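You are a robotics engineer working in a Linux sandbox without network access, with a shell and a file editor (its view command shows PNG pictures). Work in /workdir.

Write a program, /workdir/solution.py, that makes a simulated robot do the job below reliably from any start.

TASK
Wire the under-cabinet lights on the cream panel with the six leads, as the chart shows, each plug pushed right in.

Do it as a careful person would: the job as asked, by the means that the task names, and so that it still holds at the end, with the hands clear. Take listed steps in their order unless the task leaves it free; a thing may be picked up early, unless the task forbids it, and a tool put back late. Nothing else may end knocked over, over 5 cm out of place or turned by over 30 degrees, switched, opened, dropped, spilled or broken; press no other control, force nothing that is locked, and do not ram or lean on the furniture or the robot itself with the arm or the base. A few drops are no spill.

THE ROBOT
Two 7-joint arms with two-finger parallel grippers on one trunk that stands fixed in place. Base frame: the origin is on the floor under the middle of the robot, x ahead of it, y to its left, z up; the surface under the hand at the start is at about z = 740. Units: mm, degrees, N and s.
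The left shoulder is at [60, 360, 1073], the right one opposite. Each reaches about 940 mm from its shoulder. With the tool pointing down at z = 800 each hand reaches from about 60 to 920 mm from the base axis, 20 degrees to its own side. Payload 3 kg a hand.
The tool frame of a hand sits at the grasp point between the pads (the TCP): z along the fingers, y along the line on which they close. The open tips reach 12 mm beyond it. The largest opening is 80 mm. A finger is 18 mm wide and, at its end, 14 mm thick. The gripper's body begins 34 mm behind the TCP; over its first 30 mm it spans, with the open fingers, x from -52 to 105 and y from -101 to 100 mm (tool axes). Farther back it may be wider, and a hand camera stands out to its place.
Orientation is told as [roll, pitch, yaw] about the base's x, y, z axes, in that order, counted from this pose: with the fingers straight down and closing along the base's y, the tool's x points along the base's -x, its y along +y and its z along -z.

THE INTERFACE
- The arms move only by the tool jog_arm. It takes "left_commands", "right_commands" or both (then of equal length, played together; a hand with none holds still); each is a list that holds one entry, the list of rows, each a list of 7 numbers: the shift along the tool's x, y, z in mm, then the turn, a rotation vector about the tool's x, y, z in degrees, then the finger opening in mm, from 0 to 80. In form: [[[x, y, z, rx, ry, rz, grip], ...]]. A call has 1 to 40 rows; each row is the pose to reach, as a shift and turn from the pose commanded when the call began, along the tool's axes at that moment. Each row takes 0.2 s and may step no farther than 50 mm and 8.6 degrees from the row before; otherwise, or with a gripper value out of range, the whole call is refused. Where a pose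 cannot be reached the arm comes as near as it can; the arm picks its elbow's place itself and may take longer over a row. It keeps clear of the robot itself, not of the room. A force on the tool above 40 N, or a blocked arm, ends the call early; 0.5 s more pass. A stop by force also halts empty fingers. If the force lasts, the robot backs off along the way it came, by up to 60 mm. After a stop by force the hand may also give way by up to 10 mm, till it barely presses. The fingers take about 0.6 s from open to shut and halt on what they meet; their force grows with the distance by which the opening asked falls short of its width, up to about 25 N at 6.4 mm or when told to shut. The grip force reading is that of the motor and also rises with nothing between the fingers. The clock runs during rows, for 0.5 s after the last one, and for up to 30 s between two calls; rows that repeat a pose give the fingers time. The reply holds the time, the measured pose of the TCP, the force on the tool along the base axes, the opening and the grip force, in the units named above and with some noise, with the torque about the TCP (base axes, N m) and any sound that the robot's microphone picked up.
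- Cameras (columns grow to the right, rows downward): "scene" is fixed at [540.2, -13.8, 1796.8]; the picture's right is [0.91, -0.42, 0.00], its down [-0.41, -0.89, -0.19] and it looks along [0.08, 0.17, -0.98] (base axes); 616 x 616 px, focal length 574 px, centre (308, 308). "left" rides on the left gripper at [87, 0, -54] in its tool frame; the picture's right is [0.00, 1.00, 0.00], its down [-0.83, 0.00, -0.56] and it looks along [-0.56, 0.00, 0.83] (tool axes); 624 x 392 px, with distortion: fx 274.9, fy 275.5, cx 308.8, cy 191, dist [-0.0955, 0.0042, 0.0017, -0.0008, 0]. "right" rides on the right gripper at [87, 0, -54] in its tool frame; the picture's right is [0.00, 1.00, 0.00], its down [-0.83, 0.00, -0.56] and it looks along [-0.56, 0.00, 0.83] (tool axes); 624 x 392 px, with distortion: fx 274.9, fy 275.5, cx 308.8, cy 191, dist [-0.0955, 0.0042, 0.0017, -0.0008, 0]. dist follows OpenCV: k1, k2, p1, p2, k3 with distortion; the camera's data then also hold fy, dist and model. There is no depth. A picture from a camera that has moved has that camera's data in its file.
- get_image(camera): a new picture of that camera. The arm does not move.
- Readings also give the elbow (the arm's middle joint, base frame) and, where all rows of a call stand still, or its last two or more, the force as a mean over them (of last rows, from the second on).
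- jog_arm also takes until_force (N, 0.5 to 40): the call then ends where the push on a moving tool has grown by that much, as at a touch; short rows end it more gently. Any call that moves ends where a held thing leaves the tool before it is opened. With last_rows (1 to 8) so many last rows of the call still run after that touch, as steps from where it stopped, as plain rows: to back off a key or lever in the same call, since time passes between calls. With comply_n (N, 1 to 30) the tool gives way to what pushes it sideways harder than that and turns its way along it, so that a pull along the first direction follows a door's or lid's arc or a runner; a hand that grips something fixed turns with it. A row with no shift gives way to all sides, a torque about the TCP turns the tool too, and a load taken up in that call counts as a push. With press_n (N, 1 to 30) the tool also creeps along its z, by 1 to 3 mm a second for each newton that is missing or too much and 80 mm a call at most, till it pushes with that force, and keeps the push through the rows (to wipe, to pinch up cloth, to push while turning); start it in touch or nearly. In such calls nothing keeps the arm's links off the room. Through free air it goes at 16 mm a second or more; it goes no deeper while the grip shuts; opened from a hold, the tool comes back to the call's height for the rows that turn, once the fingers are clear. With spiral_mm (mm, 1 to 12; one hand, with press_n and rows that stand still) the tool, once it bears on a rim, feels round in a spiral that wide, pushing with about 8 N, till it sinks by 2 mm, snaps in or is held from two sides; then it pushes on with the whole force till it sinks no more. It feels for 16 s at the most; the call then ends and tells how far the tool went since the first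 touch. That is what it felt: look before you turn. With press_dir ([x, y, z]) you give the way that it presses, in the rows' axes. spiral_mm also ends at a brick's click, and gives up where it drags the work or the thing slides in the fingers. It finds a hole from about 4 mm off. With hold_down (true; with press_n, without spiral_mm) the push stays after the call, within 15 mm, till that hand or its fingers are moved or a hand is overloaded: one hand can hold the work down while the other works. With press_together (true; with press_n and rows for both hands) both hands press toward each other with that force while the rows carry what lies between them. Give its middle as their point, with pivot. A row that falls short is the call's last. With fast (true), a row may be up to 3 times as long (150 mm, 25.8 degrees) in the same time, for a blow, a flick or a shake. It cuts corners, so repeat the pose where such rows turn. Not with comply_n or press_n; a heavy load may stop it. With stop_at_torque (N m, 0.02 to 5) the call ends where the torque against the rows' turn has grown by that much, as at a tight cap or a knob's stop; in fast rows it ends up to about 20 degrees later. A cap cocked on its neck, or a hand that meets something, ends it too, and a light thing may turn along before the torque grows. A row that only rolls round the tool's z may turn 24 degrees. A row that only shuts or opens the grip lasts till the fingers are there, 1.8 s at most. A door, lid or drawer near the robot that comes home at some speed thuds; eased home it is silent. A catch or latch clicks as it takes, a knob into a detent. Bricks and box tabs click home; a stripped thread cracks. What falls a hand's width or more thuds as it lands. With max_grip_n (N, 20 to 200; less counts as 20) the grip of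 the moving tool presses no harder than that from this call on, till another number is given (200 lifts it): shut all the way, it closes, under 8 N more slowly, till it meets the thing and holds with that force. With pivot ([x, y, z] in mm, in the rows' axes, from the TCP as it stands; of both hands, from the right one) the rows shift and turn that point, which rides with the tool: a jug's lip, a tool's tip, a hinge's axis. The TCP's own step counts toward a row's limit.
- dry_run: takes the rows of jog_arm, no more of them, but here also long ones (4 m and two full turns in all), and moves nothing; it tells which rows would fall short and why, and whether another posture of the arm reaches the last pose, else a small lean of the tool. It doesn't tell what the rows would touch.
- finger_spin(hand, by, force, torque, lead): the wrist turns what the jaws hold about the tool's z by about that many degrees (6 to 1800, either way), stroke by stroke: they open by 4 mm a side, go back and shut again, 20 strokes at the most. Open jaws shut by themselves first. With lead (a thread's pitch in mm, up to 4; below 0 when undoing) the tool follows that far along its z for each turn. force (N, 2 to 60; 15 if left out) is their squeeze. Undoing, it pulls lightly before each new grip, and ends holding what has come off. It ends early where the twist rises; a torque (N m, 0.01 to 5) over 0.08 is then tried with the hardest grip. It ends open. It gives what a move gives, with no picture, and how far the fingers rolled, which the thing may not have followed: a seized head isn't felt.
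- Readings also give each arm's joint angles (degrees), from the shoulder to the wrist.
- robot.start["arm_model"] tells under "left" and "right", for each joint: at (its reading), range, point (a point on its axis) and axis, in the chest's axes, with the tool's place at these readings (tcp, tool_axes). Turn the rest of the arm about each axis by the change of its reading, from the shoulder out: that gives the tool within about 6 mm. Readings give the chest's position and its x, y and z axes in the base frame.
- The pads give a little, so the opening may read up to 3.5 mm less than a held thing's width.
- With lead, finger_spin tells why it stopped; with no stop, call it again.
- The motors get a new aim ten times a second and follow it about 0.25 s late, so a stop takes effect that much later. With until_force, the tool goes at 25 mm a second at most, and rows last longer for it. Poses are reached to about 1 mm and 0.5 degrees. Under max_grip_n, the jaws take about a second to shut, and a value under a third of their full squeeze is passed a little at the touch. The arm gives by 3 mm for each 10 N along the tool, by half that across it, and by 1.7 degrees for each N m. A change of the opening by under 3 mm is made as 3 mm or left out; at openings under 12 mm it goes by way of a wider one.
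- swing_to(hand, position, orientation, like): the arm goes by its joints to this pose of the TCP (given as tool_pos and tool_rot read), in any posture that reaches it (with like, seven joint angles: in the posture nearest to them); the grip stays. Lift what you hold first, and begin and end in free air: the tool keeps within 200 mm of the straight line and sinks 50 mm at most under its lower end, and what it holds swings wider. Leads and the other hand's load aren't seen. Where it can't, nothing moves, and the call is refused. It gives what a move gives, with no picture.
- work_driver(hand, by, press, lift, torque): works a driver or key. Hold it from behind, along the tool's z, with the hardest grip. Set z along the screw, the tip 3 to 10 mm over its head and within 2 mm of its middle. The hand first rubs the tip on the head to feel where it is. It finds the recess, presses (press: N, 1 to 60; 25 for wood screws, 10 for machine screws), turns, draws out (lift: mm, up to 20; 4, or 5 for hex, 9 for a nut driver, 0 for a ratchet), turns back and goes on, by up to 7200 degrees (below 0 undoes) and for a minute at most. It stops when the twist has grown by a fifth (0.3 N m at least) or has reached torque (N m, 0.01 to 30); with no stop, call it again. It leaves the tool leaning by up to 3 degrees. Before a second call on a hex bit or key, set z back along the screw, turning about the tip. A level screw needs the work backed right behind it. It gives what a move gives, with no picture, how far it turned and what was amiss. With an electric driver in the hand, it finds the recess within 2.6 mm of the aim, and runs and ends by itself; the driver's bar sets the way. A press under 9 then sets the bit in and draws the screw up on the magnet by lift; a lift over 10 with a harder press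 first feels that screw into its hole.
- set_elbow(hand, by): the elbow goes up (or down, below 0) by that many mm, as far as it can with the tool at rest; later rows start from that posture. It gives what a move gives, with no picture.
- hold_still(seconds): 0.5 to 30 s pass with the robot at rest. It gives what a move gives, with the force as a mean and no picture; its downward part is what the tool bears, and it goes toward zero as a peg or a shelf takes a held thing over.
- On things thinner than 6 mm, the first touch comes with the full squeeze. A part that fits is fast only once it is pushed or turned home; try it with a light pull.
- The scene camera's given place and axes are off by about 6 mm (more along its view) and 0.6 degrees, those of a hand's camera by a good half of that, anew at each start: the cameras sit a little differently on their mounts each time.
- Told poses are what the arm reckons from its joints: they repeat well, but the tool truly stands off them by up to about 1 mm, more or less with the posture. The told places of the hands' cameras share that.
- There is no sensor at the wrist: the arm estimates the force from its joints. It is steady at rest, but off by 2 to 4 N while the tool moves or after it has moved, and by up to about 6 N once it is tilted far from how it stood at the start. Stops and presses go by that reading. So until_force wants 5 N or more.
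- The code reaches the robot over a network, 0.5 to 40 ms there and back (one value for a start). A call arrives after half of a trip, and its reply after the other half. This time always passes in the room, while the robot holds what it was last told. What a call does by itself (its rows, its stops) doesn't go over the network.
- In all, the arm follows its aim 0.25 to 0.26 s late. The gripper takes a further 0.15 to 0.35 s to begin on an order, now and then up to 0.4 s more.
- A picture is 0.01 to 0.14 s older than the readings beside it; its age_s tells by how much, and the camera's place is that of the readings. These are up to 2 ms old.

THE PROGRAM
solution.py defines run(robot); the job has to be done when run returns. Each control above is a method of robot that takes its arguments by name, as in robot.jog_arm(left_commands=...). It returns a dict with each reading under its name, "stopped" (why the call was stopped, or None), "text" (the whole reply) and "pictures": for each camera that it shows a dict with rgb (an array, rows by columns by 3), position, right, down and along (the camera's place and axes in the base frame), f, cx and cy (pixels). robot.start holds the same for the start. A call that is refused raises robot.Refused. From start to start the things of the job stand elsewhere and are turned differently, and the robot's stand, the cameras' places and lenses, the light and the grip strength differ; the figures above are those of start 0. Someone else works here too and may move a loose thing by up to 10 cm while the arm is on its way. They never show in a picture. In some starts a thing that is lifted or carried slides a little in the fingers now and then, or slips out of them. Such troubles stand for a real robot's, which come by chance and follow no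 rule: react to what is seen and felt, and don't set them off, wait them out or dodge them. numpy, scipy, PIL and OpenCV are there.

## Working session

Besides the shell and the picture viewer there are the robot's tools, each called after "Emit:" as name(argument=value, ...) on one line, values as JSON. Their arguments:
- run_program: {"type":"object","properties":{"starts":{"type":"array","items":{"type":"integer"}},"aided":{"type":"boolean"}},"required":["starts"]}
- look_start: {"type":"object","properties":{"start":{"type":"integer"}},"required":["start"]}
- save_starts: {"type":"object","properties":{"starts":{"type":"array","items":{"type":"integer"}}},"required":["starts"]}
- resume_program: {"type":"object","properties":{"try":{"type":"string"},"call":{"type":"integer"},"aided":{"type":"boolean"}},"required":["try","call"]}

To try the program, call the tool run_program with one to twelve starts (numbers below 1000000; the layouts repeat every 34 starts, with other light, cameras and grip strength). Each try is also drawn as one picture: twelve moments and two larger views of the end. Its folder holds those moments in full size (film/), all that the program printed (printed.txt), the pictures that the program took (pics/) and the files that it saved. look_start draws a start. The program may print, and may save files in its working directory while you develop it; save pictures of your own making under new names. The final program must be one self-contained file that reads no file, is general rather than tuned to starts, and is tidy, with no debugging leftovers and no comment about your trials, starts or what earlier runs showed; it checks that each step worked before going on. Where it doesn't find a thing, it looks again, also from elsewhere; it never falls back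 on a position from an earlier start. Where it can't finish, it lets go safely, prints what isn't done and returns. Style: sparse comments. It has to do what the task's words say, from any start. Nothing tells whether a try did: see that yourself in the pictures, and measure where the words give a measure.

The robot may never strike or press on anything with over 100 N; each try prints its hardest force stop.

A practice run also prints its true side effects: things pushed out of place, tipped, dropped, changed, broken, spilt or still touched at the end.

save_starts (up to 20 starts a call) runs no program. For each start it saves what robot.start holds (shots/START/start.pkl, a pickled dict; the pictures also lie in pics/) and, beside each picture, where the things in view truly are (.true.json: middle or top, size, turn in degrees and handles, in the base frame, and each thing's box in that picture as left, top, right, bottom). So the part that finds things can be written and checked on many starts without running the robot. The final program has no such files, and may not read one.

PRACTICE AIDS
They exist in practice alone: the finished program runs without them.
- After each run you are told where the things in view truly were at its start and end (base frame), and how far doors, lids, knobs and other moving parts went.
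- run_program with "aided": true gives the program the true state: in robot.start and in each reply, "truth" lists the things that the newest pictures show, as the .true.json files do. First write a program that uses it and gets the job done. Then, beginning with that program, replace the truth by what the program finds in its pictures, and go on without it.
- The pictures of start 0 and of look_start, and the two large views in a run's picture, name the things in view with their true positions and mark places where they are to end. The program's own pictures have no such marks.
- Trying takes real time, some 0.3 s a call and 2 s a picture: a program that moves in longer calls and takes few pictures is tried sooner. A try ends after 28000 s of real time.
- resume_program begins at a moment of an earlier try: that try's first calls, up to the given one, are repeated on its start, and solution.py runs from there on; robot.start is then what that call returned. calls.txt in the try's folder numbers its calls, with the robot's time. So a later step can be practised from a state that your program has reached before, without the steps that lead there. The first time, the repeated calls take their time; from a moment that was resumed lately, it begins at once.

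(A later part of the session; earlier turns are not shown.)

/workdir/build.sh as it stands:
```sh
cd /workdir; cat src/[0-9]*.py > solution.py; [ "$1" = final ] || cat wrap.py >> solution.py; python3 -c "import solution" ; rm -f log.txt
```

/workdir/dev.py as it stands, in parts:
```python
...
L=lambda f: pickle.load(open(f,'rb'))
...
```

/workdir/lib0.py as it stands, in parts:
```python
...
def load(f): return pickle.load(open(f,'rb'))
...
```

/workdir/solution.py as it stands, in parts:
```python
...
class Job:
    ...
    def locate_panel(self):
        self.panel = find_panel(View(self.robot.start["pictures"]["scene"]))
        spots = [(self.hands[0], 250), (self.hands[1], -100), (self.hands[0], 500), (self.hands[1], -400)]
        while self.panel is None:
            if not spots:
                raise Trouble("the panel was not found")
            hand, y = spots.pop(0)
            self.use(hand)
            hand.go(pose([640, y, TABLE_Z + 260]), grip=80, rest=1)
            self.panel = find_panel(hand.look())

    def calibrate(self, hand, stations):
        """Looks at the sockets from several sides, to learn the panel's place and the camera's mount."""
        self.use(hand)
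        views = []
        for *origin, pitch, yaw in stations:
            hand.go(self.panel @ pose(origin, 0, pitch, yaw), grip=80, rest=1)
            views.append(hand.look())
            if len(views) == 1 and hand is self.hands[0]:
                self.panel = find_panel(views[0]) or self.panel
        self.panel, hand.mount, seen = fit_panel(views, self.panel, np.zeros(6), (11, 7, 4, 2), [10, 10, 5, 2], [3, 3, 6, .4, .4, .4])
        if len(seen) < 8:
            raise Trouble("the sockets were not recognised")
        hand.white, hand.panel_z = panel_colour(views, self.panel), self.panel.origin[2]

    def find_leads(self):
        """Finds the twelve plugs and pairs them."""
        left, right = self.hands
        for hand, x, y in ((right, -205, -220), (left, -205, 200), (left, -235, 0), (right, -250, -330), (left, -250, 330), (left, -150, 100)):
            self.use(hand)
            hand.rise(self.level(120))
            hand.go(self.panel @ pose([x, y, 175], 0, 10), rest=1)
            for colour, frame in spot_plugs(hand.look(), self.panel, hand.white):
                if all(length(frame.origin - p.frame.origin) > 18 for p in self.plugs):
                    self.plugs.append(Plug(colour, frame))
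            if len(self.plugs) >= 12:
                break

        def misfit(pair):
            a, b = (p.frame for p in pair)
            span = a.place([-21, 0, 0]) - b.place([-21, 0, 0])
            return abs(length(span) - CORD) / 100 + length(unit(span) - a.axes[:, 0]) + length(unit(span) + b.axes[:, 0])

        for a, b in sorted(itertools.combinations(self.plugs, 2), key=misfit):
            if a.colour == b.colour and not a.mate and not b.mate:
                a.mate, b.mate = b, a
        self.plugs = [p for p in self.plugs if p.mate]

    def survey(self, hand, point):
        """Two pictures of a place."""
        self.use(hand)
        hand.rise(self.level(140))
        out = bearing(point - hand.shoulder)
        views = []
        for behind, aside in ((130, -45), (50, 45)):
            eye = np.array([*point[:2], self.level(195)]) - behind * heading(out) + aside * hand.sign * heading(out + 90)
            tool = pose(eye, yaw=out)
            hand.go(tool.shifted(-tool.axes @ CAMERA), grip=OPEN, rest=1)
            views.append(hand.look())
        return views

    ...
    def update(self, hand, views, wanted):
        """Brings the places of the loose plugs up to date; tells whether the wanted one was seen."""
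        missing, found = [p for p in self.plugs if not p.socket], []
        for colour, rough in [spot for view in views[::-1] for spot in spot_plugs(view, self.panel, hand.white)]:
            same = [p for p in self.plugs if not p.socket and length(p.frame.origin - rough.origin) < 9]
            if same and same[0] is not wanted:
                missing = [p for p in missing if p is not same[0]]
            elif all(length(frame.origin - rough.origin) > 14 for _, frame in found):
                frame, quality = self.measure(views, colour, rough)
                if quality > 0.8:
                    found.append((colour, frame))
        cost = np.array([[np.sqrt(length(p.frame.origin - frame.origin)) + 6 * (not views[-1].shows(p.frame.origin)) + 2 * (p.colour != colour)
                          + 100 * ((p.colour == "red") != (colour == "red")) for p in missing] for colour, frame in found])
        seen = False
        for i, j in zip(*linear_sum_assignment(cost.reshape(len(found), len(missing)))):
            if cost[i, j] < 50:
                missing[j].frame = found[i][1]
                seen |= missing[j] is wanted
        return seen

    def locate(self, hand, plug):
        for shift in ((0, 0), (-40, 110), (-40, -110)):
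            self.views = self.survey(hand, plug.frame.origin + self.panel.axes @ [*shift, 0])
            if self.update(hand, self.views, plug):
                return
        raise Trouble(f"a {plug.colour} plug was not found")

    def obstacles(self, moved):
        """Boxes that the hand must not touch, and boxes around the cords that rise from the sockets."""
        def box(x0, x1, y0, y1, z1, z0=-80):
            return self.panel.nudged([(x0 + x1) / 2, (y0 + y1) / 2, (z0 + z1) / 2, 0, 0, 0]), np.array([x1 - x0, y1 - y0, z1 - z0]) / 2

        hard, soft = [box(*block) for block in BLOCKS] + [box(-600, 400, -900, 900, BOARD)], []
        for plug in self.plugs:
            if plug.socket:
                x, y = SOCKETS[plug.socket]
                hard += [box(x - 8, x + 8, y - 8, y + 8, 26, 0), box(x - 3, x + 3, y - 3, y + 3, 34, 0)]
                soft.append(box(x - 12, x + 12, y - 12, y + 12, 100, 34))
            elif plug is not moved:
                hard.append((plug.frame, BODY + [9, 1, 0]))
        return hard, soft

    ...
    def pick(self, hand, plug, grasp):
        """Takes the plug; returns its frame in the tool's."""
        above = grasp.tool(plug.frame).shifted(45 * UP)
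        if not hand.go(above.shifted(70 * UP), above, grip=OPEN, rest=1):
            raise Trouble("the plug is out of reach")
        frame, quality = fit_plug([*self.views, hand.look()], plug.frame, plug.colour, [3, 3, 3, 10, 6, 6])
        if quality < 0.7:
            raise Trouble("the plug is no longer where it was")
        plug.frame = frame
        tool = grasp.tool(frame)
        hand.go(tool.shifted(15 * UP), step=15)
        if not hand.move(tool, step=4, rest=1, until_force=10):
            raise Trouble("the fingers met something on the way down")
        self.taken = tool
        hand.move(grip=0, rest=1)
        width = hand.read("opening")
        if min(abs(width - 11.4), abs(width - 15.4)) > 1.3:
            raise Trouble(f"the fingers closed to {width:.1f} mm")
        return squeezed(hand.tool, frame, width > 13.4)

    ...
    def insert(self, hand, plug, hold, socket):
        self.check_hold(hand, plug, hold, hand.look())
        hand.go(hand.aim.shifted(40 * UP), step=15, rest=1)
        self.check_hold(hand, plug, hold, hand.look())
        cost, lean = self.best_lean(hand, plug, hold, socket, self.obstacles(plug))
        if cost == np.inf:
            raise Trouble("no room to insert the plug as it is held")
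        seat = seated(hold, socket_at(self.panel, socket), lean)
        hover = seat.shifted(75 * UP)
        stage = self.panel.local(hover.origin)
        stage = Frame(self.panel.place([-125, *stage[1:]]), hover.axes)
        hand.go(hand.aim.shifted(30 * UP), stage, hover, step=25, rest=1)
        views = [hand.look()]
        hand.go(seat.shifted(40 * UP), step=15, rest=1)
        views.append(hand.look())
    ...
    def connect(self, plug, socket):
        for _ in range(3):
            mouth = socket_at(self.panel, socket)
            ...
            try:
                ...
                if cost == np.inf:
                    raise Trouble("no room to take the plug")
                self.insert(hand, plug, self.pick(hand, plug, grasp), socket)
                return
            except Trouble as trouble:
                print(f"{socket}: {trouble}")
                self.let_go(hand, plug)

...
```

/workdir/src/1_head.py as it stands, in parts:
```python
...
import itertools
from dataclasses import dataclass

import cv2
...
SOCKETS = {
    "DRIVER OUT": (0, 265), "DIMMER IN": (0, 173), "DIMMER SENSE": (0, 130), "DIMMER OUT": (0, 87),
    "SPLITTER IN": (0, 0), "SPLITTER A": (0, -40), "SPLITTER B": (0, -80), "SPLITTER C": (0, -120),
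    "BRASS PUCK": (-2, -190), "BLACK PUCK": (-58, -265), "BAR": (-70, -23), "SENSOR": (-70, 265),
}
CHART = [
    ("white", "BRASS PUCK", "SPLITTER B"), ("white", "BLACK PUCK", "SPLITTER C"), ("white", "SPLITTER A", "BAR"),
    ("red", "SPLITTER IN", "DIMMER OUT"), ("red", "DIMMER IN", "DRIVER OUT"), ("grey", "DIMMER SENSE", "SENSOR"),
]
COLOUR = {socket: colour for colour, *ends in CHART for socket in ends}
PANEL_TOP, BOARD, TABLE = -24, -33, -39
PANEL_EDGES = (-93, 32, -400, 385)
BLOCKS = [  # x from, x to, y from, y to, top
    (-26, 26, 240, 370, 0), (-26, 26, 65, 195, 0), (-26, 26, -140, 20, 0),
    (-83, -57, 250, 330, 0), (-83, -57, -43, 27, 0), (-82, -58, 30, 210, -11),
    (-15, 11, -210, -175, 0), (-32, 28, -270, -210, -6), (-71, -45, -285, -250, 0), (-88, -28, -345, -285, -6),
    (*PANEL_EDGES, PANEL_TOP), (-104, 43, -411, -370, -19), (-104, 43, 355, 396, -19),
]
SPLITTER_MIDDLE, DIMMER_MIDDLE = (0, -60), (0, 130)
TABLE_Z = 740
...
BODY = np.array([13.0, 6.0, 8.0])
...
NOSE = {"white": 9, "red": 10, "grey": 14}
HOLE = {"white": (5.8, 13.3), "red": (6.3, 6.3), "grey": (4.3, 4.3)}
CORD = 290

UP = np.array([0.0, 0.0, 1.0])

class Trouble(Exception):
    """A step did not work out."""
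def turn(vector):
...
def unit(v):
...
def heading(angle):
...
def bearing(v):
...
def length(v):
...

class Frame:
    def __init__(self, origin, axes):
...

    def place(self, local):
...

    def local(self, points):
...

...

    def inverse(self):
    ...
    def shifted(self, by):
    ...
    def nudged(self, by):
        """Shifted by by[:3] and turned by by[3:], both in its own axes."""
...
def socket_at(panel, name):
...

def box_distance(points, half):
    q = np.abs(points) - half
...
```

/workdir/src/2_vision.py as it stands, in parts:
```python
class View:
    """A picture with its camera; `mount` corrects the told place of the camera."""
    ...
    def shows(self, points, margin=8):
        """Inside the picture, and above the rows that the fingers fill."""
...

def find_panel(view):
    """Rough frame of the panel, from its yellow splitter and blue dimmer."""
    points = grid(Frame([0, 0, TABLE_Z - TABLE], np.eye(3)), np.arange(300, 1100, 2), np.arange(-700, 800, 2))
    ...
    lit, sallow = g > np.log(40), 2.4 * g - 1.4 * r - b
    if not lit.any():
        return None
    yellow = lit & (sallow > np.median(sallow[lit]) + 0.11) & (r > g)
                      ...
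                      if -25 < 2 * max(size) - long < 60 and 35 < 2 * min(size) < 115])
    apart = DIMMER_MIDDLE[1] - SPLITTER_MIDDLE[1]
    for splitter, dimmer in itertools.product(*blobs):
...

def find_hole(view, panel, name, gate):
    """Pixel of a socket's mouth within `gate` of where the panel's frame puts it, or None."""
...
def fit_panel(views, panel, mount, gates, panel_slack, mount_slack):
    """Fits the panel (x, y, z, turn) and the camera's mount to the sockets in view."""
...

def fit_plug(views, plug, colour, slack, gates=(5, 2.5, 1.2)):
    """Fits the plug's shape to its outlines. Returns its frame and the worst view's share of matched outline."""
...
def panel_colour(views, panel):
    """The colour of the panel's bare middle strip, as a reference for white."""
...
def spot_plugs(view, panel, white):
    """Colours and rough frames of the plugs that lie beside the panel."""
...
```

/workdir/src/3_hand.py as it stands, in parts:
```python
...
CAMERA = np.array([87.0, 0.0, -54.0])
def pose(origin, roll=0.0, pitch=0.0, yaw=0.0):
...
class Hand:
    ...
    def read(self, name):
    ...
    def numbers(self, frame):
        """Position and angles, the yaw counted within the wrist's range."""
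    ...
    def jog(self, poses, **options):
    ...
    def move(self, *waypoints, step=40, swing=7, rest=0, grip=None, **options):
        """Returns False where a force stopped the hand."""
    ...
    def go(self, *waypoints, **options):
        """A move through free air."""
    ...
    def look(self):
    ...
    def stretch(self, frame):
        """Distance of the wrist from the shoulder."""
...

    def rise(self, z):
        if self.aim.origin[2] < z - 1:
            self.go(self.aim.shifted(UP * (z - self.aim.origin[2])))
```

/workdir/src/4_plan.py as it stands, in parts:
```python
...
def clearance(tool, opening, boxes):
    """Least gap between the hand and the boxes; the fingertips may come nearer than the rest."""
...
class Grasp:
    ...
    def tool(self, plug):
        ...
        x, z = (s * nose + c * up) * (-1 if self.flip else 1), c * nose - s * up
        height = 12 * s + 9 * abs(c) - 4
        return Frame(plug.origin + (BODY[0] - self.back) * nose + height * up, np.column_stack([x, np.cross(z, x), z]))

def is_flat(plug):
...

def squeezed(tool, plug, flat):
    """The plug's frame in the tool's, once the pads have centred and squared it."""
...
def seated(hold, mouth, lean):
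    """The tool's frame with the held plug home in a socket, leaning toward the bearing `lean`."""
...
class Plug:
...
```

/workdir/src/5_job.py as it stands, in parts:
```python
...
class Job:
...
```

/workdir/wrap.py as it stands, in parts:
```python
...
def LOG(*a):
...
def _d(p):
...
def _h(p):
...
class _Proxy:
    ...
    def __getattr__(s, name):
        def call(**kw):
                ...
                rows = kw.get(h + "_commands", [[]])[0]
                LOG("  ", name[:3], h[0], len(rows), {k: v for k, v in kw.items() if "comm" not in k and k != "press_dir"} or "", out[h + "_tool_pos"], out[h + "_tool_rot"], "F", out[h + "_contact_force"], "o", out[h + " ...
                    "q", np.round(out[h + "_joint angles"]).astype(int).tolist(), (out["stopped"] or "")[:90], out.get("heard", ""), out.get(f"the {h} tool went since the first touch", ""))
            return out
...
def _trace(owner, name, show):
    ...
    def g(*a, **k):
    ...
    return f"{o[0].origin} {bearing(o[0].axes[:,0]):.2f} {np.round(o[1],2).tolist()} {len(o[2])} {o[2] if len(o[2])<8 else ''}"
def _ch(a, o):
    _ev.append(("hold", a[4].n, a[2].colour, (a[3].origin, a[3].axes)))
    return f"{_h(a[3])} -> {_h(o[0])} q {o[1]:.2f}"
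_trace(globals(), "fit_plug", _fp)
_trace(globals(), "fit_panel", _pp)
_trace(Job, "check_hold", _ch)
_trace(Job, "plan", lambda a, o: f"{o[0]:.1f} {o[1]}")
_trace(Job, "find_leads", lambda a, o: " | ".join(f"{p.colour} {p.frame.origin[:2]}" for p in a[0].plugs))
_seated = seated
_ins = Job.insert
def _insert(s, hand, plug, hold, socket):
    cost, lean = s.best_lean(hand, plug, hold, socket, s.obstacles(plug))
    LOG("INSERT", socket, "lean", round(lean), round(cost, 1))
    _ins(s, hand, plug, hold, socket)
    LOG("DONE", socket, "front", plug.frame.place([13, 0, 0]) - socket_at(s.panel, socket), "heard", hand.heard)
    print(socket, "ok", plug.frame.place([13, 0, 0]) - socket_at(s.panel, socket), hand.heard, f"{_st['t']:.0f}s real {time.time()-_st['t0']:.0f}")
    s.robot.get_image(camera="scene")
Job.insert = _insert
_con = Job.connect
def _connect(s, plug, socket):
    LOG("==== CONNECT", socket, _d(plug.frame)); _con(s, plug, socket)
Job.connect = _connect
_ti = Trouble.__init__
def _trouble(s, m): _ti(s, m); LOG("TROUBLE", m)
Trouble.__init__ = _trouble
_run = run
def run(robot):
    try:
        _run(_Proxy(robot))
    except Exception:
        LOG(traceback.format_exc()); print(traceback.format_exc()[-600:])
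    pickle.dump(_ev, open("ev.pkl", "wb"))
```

```bash
cd /workdir; cat > t10.py <<'E'
from dev import *
for s in (0,4):
    st=L(f'shots/{s}/start.pkl')
    class R: start=st
    j=Job(R); print(st['chest position'], [t['centre'] for t in json.load(open(glob.glob(f'shots/{s}/pics/*scene.true.json')[0]))['things'][:1]] if 0 else '')
    P=find_panel(View(st['pictures']['scene'])); print(P.origin)
    P=Frame([815,135+(50 if P.origin[1]>165 else -50 if P.origin[1]<105 else 0),779],np.eye(3))
    for h,S in zip(j.hands,([(-50, 95, 115, 0, 0), (-25, 245, 80, 35, 90), (-40, 130, 110, -30, 0), (-25, -25, 80, 22, -90), (-10, -30, 110, -38, -90)],[(-70, -155, 105, -10, 0), (-28, -185, 85, 20, -70), (-30, -185, 80, 5, 90), (-30, -230, 110, -38, 90)])):
        print(h.shoulder,[round(h.stretch(P@pose(o,0,p,y))) for *o,p,y in S])
E
python3 t10.py; cat t3.py | head -60; grep -h "fit_panel" runs/010_start[145]/log.txt | awk 'length>0' | grep -v "\['" | cut -c1-120 | head -20
```

```text
[-0.1, -0.1, 1073.0] 
[806.74 134.01 779.  ]
[  59.9  359.9 1073. ] [630, 657, 545, 713, 669]
[  59.9 -360.1 1073. ] [646, 702, 708, 651]
[-0.2, -0.1, 1073.0] 
[812. 182. 779.]
[  59.8  359.9 1073. ] [622, 668, 539, 694, 662]
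[  59.8 -360.1 1073. ] [670, 719, 730, 663]
import pickle,time,sys
exec(open('src/1_head.py').read()+open('src/2_vision.py').read())
np.set_printoptions(suppress=True,precision=2,linewidth=200)
L=lambda f: pickle.load(open(f,'rb'))
for i in range(34):
    s=L(f'shots/{i}/start.pkl'); out=[]
    for c in ('scene','left','right'):
        p=find_panel(View(s['pictures'][c]))
        out.append('-' if p is None else f'{p.origin[:2]-[815,135+50*(i in(4,9,21,25,27))]} {bearing(p.axes[:,0]):.1f}')
    print(i,out)
for st in (0,8,22):
    for h,rng in (('left',range(7)),('right',range(7,13))):
        V=[View(L(f'runs/009_start{st}/a{i}.pkl')['pic']) for i in rng]
        t=time.time()
        p,m,n=fit_panel(V,Frame([817,133,779],np.eye(3)),np.zeros(6),(9,6,3,2),[10,10,5,2],[3,3,6,.4,.4,.4])
        print(st,h,p.origin,round(bearing(p.axes[:,0]),2),m,len(n),round(time.time()-t,2))
        pickle.dump(m,open(f'mount_{st}_{h}.pkl','wb'))
[11 20s] fit_panel [815.6 135.1 778.3] -0.00 [1.2, 2.51, 1.94, -0.1, -0.1, -0.13] 22  (1.2)
[23 40s] fit_panel [816.1 136.1 778.9] 0.13 [-3.81, -2.02, 1.54, 0.1, 0.12, -0.33] 16  (1.0)
[137 173s] fit_panel [816.7 134.7 778.5] -0.09 [1.2, 2.51, 1.94, -0.1, -0.1, -0.13] 9  (0.3)
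[11 22s] fit_panel [815.9 184.2 779.1] 0.11 [-2.8, -3.39, -4.35, -0.3, -0.03, 0.06] 24  (1.9)
[21 41s] fit_panel [815.3 186.1 780.1] -0.12 [3.7, 2.52, -5.92, -0.35, -0.04, 0.11] 22  (1.3)
[139 195s] fit_panel [815.2 183.5 779. ] -0.08 [-2.8, -3.39, -4.35, -0.3, -0.03, 0.06] 9  (0.3)
[11 22s] fit_panel [814.4 134.  778.6] -0.01 [2.04, -0.24, 9.25, -0.12, -0.3, 0.11] 26  (1.4)
[23 43s] fit_panel [816.6 134.1 779.6] -0.17 [-1.2, 1.23, -3.92, 0.11, 0.04, -0.16] 15  (0.9)
[140 195s] fit_panel [813.6 133.2 778.4] -0.36 [2.04, -0.24, 9.25, -0.12, -0.3, 0.11] 8  (0.3)
```

```bash
cd /workdir; python3 - <<'E'
import re
def sub(f,a,b):
    s=open(f).read(); assert s.count(a)==1,(f,a,s.count(a)); open(f,'w').write(s.replace(a,b))
sub('src/1_head.py','''COLOUR = {socket: colour for colour, *ends in CHART for socket in ends}
''','''COLOUR = {socket: colour for colour, *ends in CHART for socket in ends}
PARTNER = {a: b for _, *ends in CHART for a, b in (ends, ends[::-1])}
# In this order no seated plug stands where the hand has to lean.
ORDER = ["SPLITTER C", "SPLITTER B", "BRASS PUCK", "BLACK PUCK", "SPLITTER A", "BAR",
         "SPLITTER IN", "DIMMER OUT", "DRIVER OUT", "DIMMER IN", "SENSOR", "DIMMER SENSE"]
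''')
sub('src/1_head.py','''def box_distance(points, half):''','''def segment_distance(points, a, b):
    along = np.clip((points - a) @ (b - a) / max((b - a) @ (b - a), 1e-6), 0, 1)
    return length(points - a - along[..., None] * (b - a))


def box_distance(points, half):''')
sub('src/2_vision.py','''def find_panel(view):
    """Rough frame of the panel, from its yellow splitter and blue dimmer."""''','''def find_panels(view):
    """Rough frames that the panel may have, from its yellow splitter and blue dimmer; the likeliest first."""''')
sub('src/2_vision.py','''    if not lit.any():
        return None''','''    if not lit.any():
        return []''')
s=open('src/2_vision.py').read()
i=s.index('    apart = DIMMER_MIDDLE'); j=s.index('def find_hole')
s=s[:i]+'''    apart, frames = DIMMER_MIDDLE[1] - SPLITTER_MIDDLE[1], []
    for splitter, dimmer in sorted(itertools.product(*blobs), key=lambda pair: abs(length(pair[1] - pair[0]) - apart)):
        angle = bearing(dimmer - splitter) - 90
        if abs(length(dimmer - splitter) - apart) < 25 and abs(angle) < 45:
            axes = turn(UP * angle)
            frames.append(Frame((splitter + dimmer) / 2 - axes @ [0, SPLITTER_MIDDLE[1] + apart / 2, 0], axes))
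    return frames


'''+s[j:]
open('src/2_vision.py','w').write(s)
sub('src/3_hand.py','''    def rise(self, z):
        if self.aim.origin[2] < z - 1:
            self.go(self.aim.shifted(UP * (z - self.aim.origin[2])))
''','''    def twist(self, frame):
        """How far the last joint would stand from the middle of its range."""
        return abs(self.sign * (self.numbers(frame)[5] - bearing(frame.origin - self.shoulder)) + 45)

    def at_height(self, z):
        return self.aim.shifted(UP * (z - self.aim.origin[2]))

    def rise(self, z):
        if self.aim.origin[2] < z - 1:
            self.go(self.at_height(z))

    def swing(self, origin):
        """To a place in free air, with the fingers down and the elbow on top."""
        out = self.sign * bearing(origin - self.shoulder)
        like = [-out, (length((origin - self.shoulder)[:2]) - 520) / 7, 0, 125, 0, 55, -out]
        try:
            self.reply = self.robot.swing_to(hand=self.side, position=list(map(float, origin)), orientation=[0, 0, 0],
                                             like=list(map(float, like)))
            self.aim = self.tool if self.reply["stopped"] else pose(origin)
        except self.robot.Refused:
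            self.go(pose(origin))
''')
sub('src/4_plan.py','''        height = 12 * s + 9 * abs(c) - 4
''','''        height = 12 * s + 9 * abs(c) - (3 if is_flat(plug) else 4)
''')
sub('src/4_plan.py','''def squeezed(''','''def resting(point, yaw, flat, floor):
    """The frame of a plug that lies on a level surface."""
    return Frame([*point[:2], floor + BODY[1 if flat else 2]], turn(UP * yaw) @ turn([90 * flat, 0, 0]))


def squeezed(''')
E
cat > src/5_job.py <<'E'
OPEN = 30
STATIONS = {  # x, y, z in the panel's frame, pitch, yaw
    "left": [(-50, 95, 115, 0, 0), (-25, 245, 80, 35, 90), (-40, 130, 110, -30, 0), (-25, -25, 80, 22, -90), (-10, -30, 110, -38, -90)],
    "right": [(-70, -155, 105, -10, 0), (-35, -195, 85, 12, -70), (-45, -200, 80, -3, 90), (-30, -230, 110, -38, 90)],
}


class Job:
    def __init__(self, robot):
        self.robot = robot
        self.hands = self.left, self.right = Hand(robot, "left"), Hand(robot, "right")
        self.panel, self.plugs, self.active, self.views = None, [], None, []
        self.way_back = []

    def level(self, height):
        return self.panel.origin[2] + height

    def use(self, hand):
        """Parks the other hand, and brings this one up with its elbow on top."""
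        if self.active is not hand:
            for other in self.hands:
                if other is not hand and self.active in (None, other):
                    self.park(other)
            self.active = hand
            if hand.panel_z:
                self.panel.origin[2] = hand.panel_z
        hand.rise(TABLE_Z + 180)
        shoulder, _, roll = hand.read("joint angles")[:3]
        if abs(roll) > 40 or abs(shoulder) > 70 or hand.aim.origin[0] < 500:
            hand.rise(TABLE_Z + 250)
            hand.swing(np.array([620, 200 * hand.sign, TABLE_Z + 260]))

    def park(self, hand):
        hand.rise(TABLE_Z + 230)
        hand.go(pose([430, 430 * hand.sign, TABLE_Z + 260]))

    def overviews(self):
        yield View(self.robot.start["pictures"]["scene"])
        for hand, y in ((self.left, 250), (self.right, -100), (self.left, 500), (self.right, -400)):
            self.use(hand)
            hand.go(pose([640, y, TABLE_Z + 260]), grip=80, rest=1)
            yield hand.look()

    def locate_panel(self):
        for view in self.overviews():
            for self.panel in find_panels(view)[:2]:
                if all(map(self.calibrate, self.hands)):
                    return
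        raise Trouble("the panel was not found")

    def calibrate(self, hand):
        """Looks at the sockets from several sides, to learn the panel's place and the camera's mount."""
        self.use(hand)
        views = []
        for *origin, pitch, yaw in STATIONS[hand.side]:
            hand.go(self.panel @ pose(origin, 0, pitch, yaw), grip=80, rest=1)
            views.append(hand.look())
        closer = [frame for frame in find_panels(views[0]) if length(frame.origin - self.panel.origin) < 40]
        for guess in [self.panel, *closer]:
            panel, mount, seen = fit_panel(views, guess, np.zeros(6), (11, 7, 4, 2), [10, 10, 5, 2], [3, 3, 6, .4, .4, .4])
            if len(seen) >= 2.5 * len(views):
                self.panel, hand.mount, hand.panel_z = panel, mount, panel.origin[2]
                hand.white = panel_colour(views, panel)
                return True
        return False

    def find_leads(self):
        """Finds the twelve plugs and pairs them."""
        for hand, x, y in ((self.right, -205, -220), (self.left, -205, 200), (self.left, -235, 0),
                           (self.right, -250, -330), (self.left, -250, 330), (self.left, -150, 100)):
            self.use(hand)
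            hand.go(self.panel @ pose([x, y, 175], 0, 10), rest=1)
            for colour, frame in spot_plugs(hand.look(), self.panel, hand.white):
                if all(length(frame.origin - p.frame.origin) > 18 for p in self.plugs):
                    self.plugs.append(Plug(colour, frame))
            if len(self.plugs) >= 12:
                break

        def misfit(pair):
            a, b = (p.frame for p in pair)
            span = a.place([-21, 0, 0]) - b.place([-21, 0, 0])
            return abs(length(span) - CORD) / 100 + length(unit(span) - a.axes[:, 0]) + length(unit(span) + b.axes[:, 0])

        for a, b in sorted(itertools.combinations(self.plugs, 2), key=misfit):
            if a.colour == b.colour and not a.mate and not b.mate:
                a.mate, b.mate = b, a
        self.plugs = [p for p in self.plugs if p.mate]

    def survey(self, hand, point):
        """Two pictures of a place."""
        self.use(hand)
        out = bearing(point - hand.shoulder)
        views = []
        for behind, aside in ((130, -45), (60, 45)):
            eye = np.array([*point[:2], self.level(195)]) - behind * heading(out) + aside * hand.sign * heading(out + 90)
            tool = pose(eye, pitch=-10, yaw=out)
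            hand.go(tool.shifted(-tool.axes @ CAMERA), grip=OPEN, rest=1)
            views.append(hand.look())
        return views

    def refine(self, views, colour, frame, slack):
        """Fits a plug to the pictures; one that lies about level on the board is taken to rest on it."""
        frame, quality = fit_plug(views, frame, colour, slack)
        rest = resting(frame.origin, bearing(frame.axes[:, 0]), is_flat(frame), self.level(BOARD))
        if abs(rest.origin[2] - frame.origin[2]) < 2.8 and abs(frame.axes[2, 0]) < 0.15 and np.abs(frame.axes[2]).max() > 0.95:
            free = [3, 0, 3, 0, 6, 0] if is_flat(frame) else [3, 3, 0, 0, 0, 6]
            rest, rest_quality = fit_plug(views, rest, colour, free)
            if rest_quality > 0.5 * quality:
                return rest, quality
        return frame, quality

    def update(self, hand, views, wanted):
        """Brings the places of the loose plugs up to date; tells whether the wanted one was seen."""
        missing, found = [p for p in self.plugs if not p.socket], []
        for colour, rough in [spot for view in views[::-1] for spot in spot_plugs(view, self.panel, hand.white)]:
            same = [p for p in self.plugs if not p.socket and length(p.frame.origin - rough.origin) < 9]
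            if same and same[0] is not wanted:
                missing = [p for p in missing if p is not same[0]]
            elif all(length(frame.origin - rough.origin) > 14 for _, frame in found):
                guesses = [resting(rough.origin, bearing(rough.axes[:, 0]), flat, self.level(BOARD)) for flat in (False, True)]
                frame, quality = max((self.refine(views, colour, guess, [6, 6, 6, 20, 11, 11]) for guess in guesses), key=lambda fit: fit[1])
                if quality > 0.8:
                    found.append((colour, frame))
        cost = np.array([[np.sqrt(length(p.frame.origin - frame.origin)) + 6 * (not views[-1].shows(p.frame.origin)) + 2 * (p.colour != colour)
                          + 100 * ((p.colour == "red") != (colour == "red")) for p in missing] for colour, frame in found])
        seen = False
        for i, j in zip(*linear_sum_assignment(cost.reshape(len(found), len(missing)))):
            if cost[i, j] < 50:
                missing[j].frame = found[i][1]
                seen |= missing[j] is wanted
        return seen

    def within_reach(self, hand, point):
        """This hand if it reaches the point, else the nearer one."""
        return hand if length((point - hand.shoulder)[:2]) < 770 else min(self.hands, key=lambda h: length(point - h.shoulder))

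    def locate(self, hand, plug):
        """Looks for a plug, by this hand if it can; returns the hand that saw it."""
        for shift in ((0, 0), (-40, 110), (-40, -110)):
            point = plug.frame.origin + self.panel.axes @ [*shift, 0]
            looker = self.within_reach(hand, point)
            self.views = self.survey(looker, point)
            if self.update(looker, self.views, plug):
                return looker
        raise Trouble(f"a {plug.colour} plug was not found")

    def obstacles(self, moved):
        """Boxes that the hand must not touch, and boxes around the cords that rise from the sockets."""
        def box(x0, x1, y0, y1, z1, z0=-80):
            return self.panel.nudged([(x0 + x1) / 2, (y0 + y1) / 2, (z0 + z1) / 2, 0, 0, 0]), np.array([x1 - x0, y1 - y0, z1 - z0]) / 2

        hard, soft = [box(*block) for block in BLOCKS] + [box(-600, 400, -900, 900, BOARD)], []
        for plug in self.plugs:
            if plug.socket:
                x, y = SOCKETS[plug.socket]
                hard += [box(x - 8, x + 8, y - 8, y + 8, 26, 0), box(x - 3, x + 3, y - 3, y + 3, 34, 0)]
                soft.append(box(x - 12, x + 12, y - 12, y + 12, 100, 34))
            elif plug is not moved:
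                hard.append((plug.frame, BODY + [9, 1, 0]))
        return hard, soft

    def pose_cost(self, hand, tool, opening, obstacles):
        stretch = hand.stretch(tool)
        if stretch > 712 or hand.twist(tool) > 155:
            return np.inf
        hard, soft = (clearance(tool, opening, boxes) for boxes in obstacles)
        return np.inf if hard < 1.5 else max(0, 7 - hard) ** 2 + max(0, 10 - soft) / 2 + max(0, stretch - 690) / 3

    def best_lean(self, hand, plug, hold, socket, obstacles):
        flat = abs(hold.axes[1, 2]) > 0.7
        leans = range(60, 271, 15) if plug.colour != "white" else [180] if flat else [90, 270]
        mouth, options = socket_at(self.panel, socket), []
        for lean in bearing(self.panel.axes[:, 0]) + np.array(leans):
            cost = self.pose_cost(hand, seated(hold, mouth, lean), 26 if flat else 22, obstacles)
            options.append((cost + 2 * heading(lean) @ unit(plug.mate.frame.origin - mouth) + 2, lean))
        return min(options)

    def socket_grasps(self, hand, plug, socket, obstacles):
        """The grasps that leave room at the socket, each with its cost."""
        options = []
        for angle, back in itertools.product((36, 38, 41, 45, 50), (21, 24)):
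            hold = squeezed(Grasp(angle, back).tool(plug.frame), plug.frame, is_flat(plug.frame))
            cost = self.best_lean(hand, plug, hold, socket, obstacles)[0] + abs(angle - 42) / 4 + (back - 21) / 2
            options.append((cost, Grasp(angle, back)))
        return sorted((option for option in options if option[0] < np.inf), key=first)

    def best_grasp(self, hand, frame, grasps, obstacles, rolls=(0, -6, 6)):
        options = [(cost + abs(roll) / 2, replace(grasp, roll=roll)) for cost, grasp in grasps for roll in rolls]
        options = [(cost + self.pose_cost(hand, grasp.tool(frame), OPEN, obstacles), grasp) for cost, grasp in options]
        return min(options, key=first, default=(np.inf, None))

    def free_places(self, plug):
        """Places on the board where the plug would lie at ease, its cord leading to its mate; each with its cost."""
        anchor, others = plug.mate.frame.origin, [p for p in self.plugs if not p.socket and p not in (plug, plug.mate)]
        low, high = (190, 250) if plug.mate.socket else (250, 325)
        for x, y in itertools.product(range(-245, -120, 20), range(-390, 391, 20)):
            spot = self.panel.place([x, y, 0])
            if low < length((spot - anchor)[:2]) < high:
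                frame = resting(spot, bearing(spot - anchor), is_flat(plug.frame), self.level(BOARD))
                line = frame.place([[along, 0, 0] for along in (25, 0, -25, -50)])[:, :2]
                gap = min([40, *(segment_distance(line, p.frame.place([25, 0, 0])[:2], p.mate.frame.origin[:2]).min() for p in others)])
                yield (40 - gap) + length(spot - plug.frame.origin) / 40, frame

    def plan_move(self, hand, mover, plug, grasps, obstacles):
        """Where to lay the plug so that `hand` can take it well, and how `mover` takes it there."""
        steep = [((90 - angle) / 5 + 3 * flip, Grasp(angle, BODY[0], 0, flip)) for angle in (90, 70, 55) for flip in (False, True)]
        steep = [(cost + self.pose_cost(mover, grasp.tool(plug.frame), OPEN, obstacles), grasp) for cost, grasp in steep]
        best = np.inf, None, None
        for cost, frame in sorted(self.free_places(plug), key=first):
            if cost < best[0] and length(frame.origin - plug.frame.origin) > 15:
                cost += self.best_grasp(hand, frame, grasps[:4], obstacles, rolls=(0,))[0]
                if cost < best[0]:
                    extra, grasp = self.best_grasp(mover, frame, steep, obstacles, rolls=(0,))
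                    best = min(best, (cost + extra / 2, frame, grasp), key=first)
        return best

    def pick(self, hand, plug, grasp):
        """Takes and lifts the plug; returns its frame in the tool's."""
        above = grasp.tool(plug.frame).shifted(45 * UP)
        if not hand.go(above.shifted(80 * UP), above, grip=OPEN, rest=1):
            raise Trouble("the plug is out of reach")
        frame, quality = self.refine([*self.views, hand.look()], plug.colour, plug.frame, [3, 3, 3, 10, 6, 6])
        if quality < 0.7:
            raise Trouble("the plug is no longer where it was")
        plug.frame = frame
        tool = grasp.tool(frame)
        hand.go(tool.shifted(15 * UP), step=15)
        if not hand.move(tool, step=4, rest=1, until_force=10) and hand.tool.origin[2] - tool.origin[2] > 2:
            raise Trouble("the fingers met something on the way down")
        self.way_back = [tool.shifted(70 * UP), tool]
        hand.move(grip=0, rest=1)
        width = hand.read("opening")
        if abs(width - 2 * BODY[2 if is_flat(frame) else 1] + 0.7) > 1.3:
            raise Trouble(f"the fingers closed to {width:.1f} mm")
        hold = squeezed(hand.tool, frame, is_flat(frame))
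        hand.go(hand.aim.shifted(40 * UP), step=15, rest=1)
        return hold

    def put_down(self, hand, tool):
        hand.go(tool.shifted(15 * UP), step=25)
        hand.move(tool, step=4, until_force=8)
        hand.move(grip=OPEN, rest=1)
        hand.go(hand.aim.shifted(40 * UP), step=20)

    def move_plug(self, hand, plug, grasp, frame):
        self.pick(hand, plug, grasp)
        tool = grasp.tool(frame)
        hand.go(tool.shifted(40 * UP), step=25)
        plug.frame = frame
        self.put_down(hand, tool)

    def check_hold(self, hand, plug, hold):
        """Looks at the plug between the pads; returns its frame in the tool's, as the camera sees it sideways."""
        slack = [3, 1, 1, 0.1, 3, 1] if abs(hold.axes[1, 1]) > 0.7 else [3, 1, 1, 0.1, 1, 3]
        frame, quality = fit_plug([hand.look()], hand.tool @ hold, plug.colour, slack)
        seen = hand.tool.inverse() @ frame
        if quality < 0.6 or abs(hold.local(seen.origin)[0]) > 3.5 or seen.axes[:, 0] @ hold.axes[:, 0] < 0.985:
            raise Trouble("the plug has shifted between the fingers")
        return hold.shifted(np.clip(seen.origin * [0, 1, 0], -1.5, 1.5))

    def push_home(self, hand, seat):
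        """Pushes ever harder, giving way sideways, till the plug snaps in."""
        for _ in range(12):
            force = hand.read("contact_force")
            if "snap" in hand.heard and force[2] > 8 or length(force) > 34 or hand.tool.origin[2] < seat.origin[2] - 5:
                break
            aside = force * [1, 1, 0]
            aside *= 0.15 * max(0, 1 - 3 / max(length(aside), 1))
            hand.move(hand.aim.shifted(aside - UP * np.clip((37 - length(force)) / 5, 1, 4)), step=1.5, rest=1)
        depth = hand.tool.origin[2] - seat.origin[2]
        hand.move(hand.tool)
        return "snap" in hand.heard and abs(depth) < 5

    def insert(self, hand, plug, hold, socket, bias):
        hold = self.check_hold(hand, plug, hold)
        cost, lean = self.best_lean(hand, plug, hold, socket, self.obstacles(plug))
        if cost == np.inf:
            raise Trouble("no room to insert the plug as it is held")
        seat = seated(hold, socket_at(self.panel, socket), lean)
        hover = seat.shifted(75 * UP)
        stage = Frame(self.panel.place([-125, *self.panel.local(hover.origin)[1:]]), hover.axes)
        hand.go(hand.aim.shifted(30 * UP), stage, step=25)
        self.way_back.insert(0, stage)
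        views = []
        for spot in (hover, seat.shifted(40 * UP)):
            if not hand.go(spot, step=20, rest=2):
                raise Trouble("the socket is out of reach")
            views.append(hand.look())
        self.panel = fit_panel(views, self.panel, hand.mount, (7, 3), [4, 4, 0.5, 0.3], np.full(6, 1e-3))[0]
        seat = seated(hold, socket_at(self.panel, socket) + bias * heading(lean), lean)
        nose = NOSE[plug.colour]
        hand.go(seat.shifted((nose + 5) * UP), step=12, rest=2)
        hand.heard = ""
        hand.move(seat.shifted(-1 * UP), step=1.5, until_force=7)
        if hand.tool.origin[2] - seat.origin[2] > 5:
            hand.jog([hand.aim] * 5, press_n=15, spiral_mm=4, press_dir=(-UP @ hand.aim.axes).tolist())
            hand.aim = hand.tool
        if hand.tool.origin[2] - seat.origin[2] > nose - 2 or not self.push_home(hand, seat):
            raise Trouble("the plug did not snap in")
        plug.socket, plug.frame = socket, hand.tool @ hold
        hand.move(grip=hand.read("opening") + 11, rest=1)
        hand.go(hand.aim.nudged([0, 0, -45, 0, 0, 0]), step=15)
        hand.rise(self.level(170))
        pull = (plug.mate.frame.origin - plug.frame.origin) * [1, 1, 0]
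        if not plug.mate.socket and length(pull) > SPAN:
            plug.mate.frame = plug.mate.frame.shifted(pull * (SPAN / length(pull) - 1))

    def let_go(self, hand):
        """Lays a held plug back where it was taken."""
        if hand.grip == 0 and hand.read("opening") > 5:
            *way, tool = self.way_back
            if len(way) > 1:
                hand.go(hand.at_height(way[0].origin[2]), *way, step=20)
            self.put_down(hand, tool)
        hand.move(grip=max(hand.grip, OPEN))
        hand.rise(self.level(140))

    def choose(self, socket):
        """The free end of the lead from the partner socket, else the left end of the unused lead nearest the panel."""
        for plug in self.plugs:
            if plug.socket == PARTNER[socket]:
                return plug.mate
        unused = [p for p in self.plugs if p.colour == COLOUR[socket] and not p.socket and not p.mate.socket]
        if not unused:
            raise Trouble(f"no {COLOUR[socket]} lead was found")
        plug = max(unused, key=lambda p: self.panel.local((p.frame.origin + p.mate.frame.origin) / 2)[0])
        return max(plug, plug.mate, key=lambda p: self.panel.local(p.frame.origin)[1])

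    def attempt(self, socket, failures, moves):
        """Inserts the plug, or lays it where it can be taken better. Tells whether it is in."""
        hand, plug = self.right if socket.endswith("PUCK") else self.left, self.choose(socket)
        mover = self.locate(hand, plug)
        obstacles = self.obstacles(plug)
        grasps = self.socket_grasps(hand, plug, socket, obstacles)
        cost, grasp = self.best_grasp(hand, plug.frame, grasps, obstacles) if mover is hand else (np.inf, None)
        cost += 15 * (failures - 2 * moves)
        if cost > 25:
            new_cost, frame, steep = self.plan_move(hand, mover, plug, grasps, obstacles)
            if new_cost + 5 < cost:
                self.move_plug(mover, plug, steep, frame)
                return False
        if cost == np.inf:
            raise Trouble("no room to take the plug")
        self.insert(hand, plug, self.pick(hand, plug, grasp), socket, bias=(0, 0, 2, -2)[failures % 4])
        return True

    def connect(self, socket):
        failures = moves = 0
        while failures < 6 and moves < 5 and socket not in self.filled():
            try:
                moves += not self.attempt(socket, failures, moves)
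            except Trouble as trouble:
                print(f"{socket}: {trouble}")
                failures += 1
                self.let_go(self.active)

    def filled(self):
        return {plug.socket for plug in self.plugs}

    def work(self):
        self.locate_panel()
        self.find_leads()
        for socket in ORDER:
            self.connect(socket)
        self.park(self.active)


def run(robot):
    Job(robot).work()
E
python3 - <<'E'
def sub(f,a,b):
    s=open(f).read(); assert s.count(a)==1,(f,a,s.count(a)); open(f,'w').write(s.replace(a,b))
sub('/workdir/src/1_head.py','import dataclass\n','import dataclass, replace\n')
sub('/workdir/src/1_head.py','CORD = 290\n','CORD = 290\nSPAN = 255  # from a seated plug to its loose mate\n')
sub('/workdir/src/1_head.py','class Frame:','def first(option):\n    return option[0]\n\n\nclass Frame:')
s=open('/workdir/wrap.py').read()
i=s.index('def _ch(a, o):'); j=s.index('_ti = Trouble')
s=s[:i]+'''def _ch(a, o):
    _ev.append(("hold", _st["n"], a[2].colour, (a[3].origin, a[3].axes)))
    return f"{_h(a[3])} -> y {o.origin[1]:.1f}"
_trace(globals(), "fit_plug", _fp)
_trace(globals(), "fit_panel", _pp)
_trace(Job, "check_hold", _ch)
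_trace(Job, "refine", lambda a, o: f"{a[2]} {_d(o[0])} q {o[1]:.2f}")
_trace(Job, "locate", lambda a, o: f"{o.side} {_d(a[2].frame)}")
_trace(Job, "plan_move", lambda a, o: f"{o[0]:.1f} {_d(o[1]) if o[1] else None} {o[2]}")
_trace(Job, "push_home", lambda a, o: f"{o} off {a[1].tool.origin - a[2].origin}")
_trace(Job, "find_leads", lambda a, o: " | ".join(f"{p.colour} {p.frame.origin[:2]}" for p in a[0].plugs))
_bg = Job.best_grasp
def _best(s, hand, frame, grasps, obstacles, **k):
    o = _bg(s, hand, frame, grasps, obstacles, **k)
    if not k: LOG("PLAN", f"{o[0]:.1f}", o[1], "seat", [round(g[0], 1) for g in grasps[:1]])
    return o
Job.best_grasp = _best
_ins = Job.insert
def _insert(s, hand, plug, hold, socket, bias):
    cost, lean = s.best_lean(hand, plug, hold, socket, s.obstacles(plug))
    LOG("INSERT", socket, "lean", round(lean), round(cost, 1)); n0 = _st["n"]
    _ins(s, hand, plug, hold, socket, bias)
    off = plug.frame.place([13, 0, 0]) - socket_at(s.panel, socket)
    LOG("DONE", socket, "lean/side/z", np.array([off @ heading(lean), off @ heading(lean + 90), off[2]]), f"real {time.time()-_st['t0']:.0f}")
    _ev.append(("done", n0, _st["n"], socket, (hold.origin, hold.axes)))
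    if SCENES: s.robot.get_image(camera="scene")
Job.insert = _insert
SCENES = True
_con = Job.connect
def _connect(s, socket):
    LOG("==== CONNECT", socket); _con(s, socket)
    if socket not in s.filled(): print("FAILED", socket); raise RuntimeError("stop")
Job.connect = _connect
'''+s[j:]
open('/workdir/wrap.py','w').write(s)
E
cat > lg.sh <<'E'
# sh lg.sh run [from to]  : brief log, or full log between two calls
if [ -n "$2" ]; then awk -v a=$2 -v b=$3 '{n=substr($1,2)+0; if(n>=a&&n<=b) print}' runs/$1/log.txt | grep -v "fit_plug" | sed 's/stopped in row/STOP/; s/ (left hand)//; s/ (right hand)//' | cut -c1-${W:-210}
else grep -v "   jog\|PIC\|fit_plug\|refine\|   swi\|check_hold\|push_home True\|fit_panel\|CONNECT\|find_leads" runs/$1/log.txt | sed 's/Grasp(angle=//; s/, flip=False)//; s/ el -*0.0 roll -*0.0//' | cut -c1-170; fi
E
sh build.sh; python3 t10.py 2>&1 | tail -1
```

```text
NameError: name 'find_panel' is not defined. Did you mean: 'find_panels'?
```

Emit:
run_program(starts=[0,4], aided=true)

```text
start 0: the program ran to its end; ended at 213 s after 146 calls; force stops 0; side effects: none; picture: runs/014_start0/film.png
truly, at the start (base frame, mm): red supply lead middle [570.0, 345.0, 749.0]; red supply plug middle [570.0, 511.0, 754.0], turned -75.0 degrees; red supply plug middle [570.0, 179.0, 754.0], turned -52.0 degrees; red supply lead middle [622.0, 345.0, 749.0]; red supply plug middle [622.0, 511.0, 754.0], turned -75.0 degrees; red supply plug middle [622.0, 179.0, 754.0], turned -53.0 degrees; grey sensor lead middle [674.0, 345.0, 749.0]; grey sensor plug middle [674.0, 513.0, 754.0], turned -79.0 degrees; grey sensor plug middle [674.0, 177.0, 754.0], turned -57.0 degrees; white lamp lead middle [570.0, -85.0,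 749.0]; white lamp plug middle [570.0, 80.0, 754.0], turned -71.0 degrees; white lamp plug middle [570.0, -250.0, 754.0], turned -59.0 degrees; white lamp lead middle [622.0, -85.0, 749.0]; white lamp plug middle [622.0, 80.0, 754.0], turned -71.0 degrees; white lamp plug middle [622.0, -250.0, 754.0], turned -59.0 degrees; white lamp lead middle [674.0, -85.0, 749.0]
truly, at the end (base frame, mm): red supply lead middle [570.0, 345.0, 749.0]; red supply plug middle [570.0, 511.0, 754.0], turned -17.0 degrees; red supply plug middle [570.0, 179.0, 754.0], turned -163.0 degrees; red supply lead middle [622.0, 345.0, 749.0]; red supply plug middle [622.0, 511.0, 754.0], turned -17.0 degrees; red supply plug middle [622.0, 179.0, 754.0], turned -162.0 degrees; grey sensor lead middle [674.0, 345.0, 749.0]; grey sensor plug middle [674.0, 513.0, 754.0], turned -20.0 degrees; grey sensor plug middle [674.0, 177.0, 754.0], turned -163.0 degrees; white lamp lead middle [570.0, -85.0, 749.0]; white lamp plug middle [570.0, 80.0, 754.0], turned -17.0 degrees; white lamp plug middle [570.0, -250.0, 754.0], turned -167.0 degrees; white lamp lead middle [787.0, -47.0, 804.0]; white lamp plug middle [816.0, 55.0, 791.0], turned -91.0 degrees; white lamp plug middle [685.0, -154.0, 755.0], turned -140.0 degrees; white lamp lead middle [769.0, -87.0, 790.0]
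SPLITTER B: the plug did not snap in
BRASS PUCK: no room to take the plug
BRASS PUCK: no room to take the plug
BRASS PUCK: no room to take the plug
BRASS PUCK: no room to take the plug
BRASS PUCK: no room to take the plug
BRASS PUCK: no room to take the plug
FAILED BRASS PUCK
Traceback (most recent call last):
  File "solution.py", line 992, in run
    _run(_Proxy(robot))
    ~~~~^^^^^^^^^^^^^^^
  File "solution.py", line 902, in run
    Job(robot).work()
    ~~~~~~~~~~~~~~~^^
  File "solution.py", line 897, in work
    self.connect(socket)
    ~~~~~~~~~~~~^^^^^^^^
  File "solution.py", line 984, in _connect
    if socket not in s.filled(): print("FAILED", socket); raise RuntimeError("stop")
                                                          ^^^^^^^^^^^^^^^^^^^^^^^^^^
RuntimeError: stop

start 4: the program ran to its end; ended at 171 s after 118 calls; force stops 0; side effects: none; picture: runs/014_start4/film.png
truly, at the start (base frame, mm): red supply lead middle [570.0, 395.0, 749.0]; red supply plug middle [570.0, 561.0, 754.0], turned -75.0 degrees; red supply plug middle [570.0, 229.0, 754.0], turned -53.0 degrees; red supply lead middle [622.0, 395.0, 749.0]; red supply plug middle [622.0, 561.0, 754.0], turned -75.0 degrees; red supply plug middle [622.0, 229.0, 754.0], turned -53.0 degrees; grey sensor lead middle [674.0, 395.0, 749.0]; grey sensor plug middle [674.0, 563.0, 754.0], turned -79.0 degrees; grey sensor plug middle [674.0, 227.0, 754.0], turned -57.0 degrees; white lamp lead middle [570.0, -35.0, 749.0]; white lamp plug middle [570.0, 130.0, 754.0], turned -71.0 degrees; white lamp plug middle [570.0, -201.0, 754.0], turned -59.0 degrees; white lamp lead middle [622.0, -35.0, 749.0]; white lamp plug middle [622.0, 130.0, 754.0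], turned -71.0 degrees; white lamp plug middle [622.0, -201.0, 754.0], turned -59.0 degrees; white lamp lead middle [674.0, -35.0, 749.0]
truly, at the end (base frame, mm): red supply lead middle [570.0, 395.0, 749.0]; red supply plug middle [570.0, 561.0, 754.0], turned -7.0 degrees; red supply plug middle [570.0, 229.0, 754.0], turned -170.0 degrees; red supply lead middle [622.0, 395.0, 749.0]; red supply plug middle [622.0, 561.0, 754.0], turned -7.0 degrees; red supply plug middle [622.0, 229.0, 754.0], turned -170.0 degrees; grey sensor lead middle [674.0, 395.0, 749.0]; grey sensor plug middle [674.0, 563.0, 754.0], turned -15.0 degrees; grey sensor plug middle [673.0, 227.0, 754.0], turned -161.0 degrees; white lamp lead middle [570.0, -35.0, 749.0]; white lamp plug middle [569.0, 131.0, 754.0], turned -8.0 degrees; white lamp plug middle [569.0, -200.0, 754.0], turned -169.0 degrees; white lamp lead middle [764.0, 7.0, 797.0]; white lamp plug middle [813.0, 105.0, 791.0], turned -91.0 degrees; white lamp plug middle [660.0, -100.0, 754.0], turned -128.0 degrees; white lamp lead middle [765.0, -36.0, 793.0]
BRASS PUCK: no room to take the plug
BRASS PUCK: no room to take the plug
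BRASS PUCK: no room to take the plug
BRASS PUCK: no room to take the plug
BRASS PUCK: no room to take the plug
BRASS PUCK: no room to take the plug
FAILED BRASS PUCK
Traceback (most recent call last):
  File "solution.py", line 992, in run
    _run(_Proxy(robot))
    ~~~~^^^^^^^^^^^^^^^
  File "solution.py", line 902, in run
    Job(robot).work()
    ~~~~~~~~~~~~~~~^^
  File "solution.py", line 897, in work
    self.connect(socket)
    ~~~~~~~~~~~~^^^^^^^^
  File "solution.py", line 984, in _connect
    if socket not in s.filled(): print("FAILED", socket); raise RuntimeError("stop")
                                                          ^^^^^^^^^^^^^^^^^^^^^^^^^^
RuntimeError: stop
```

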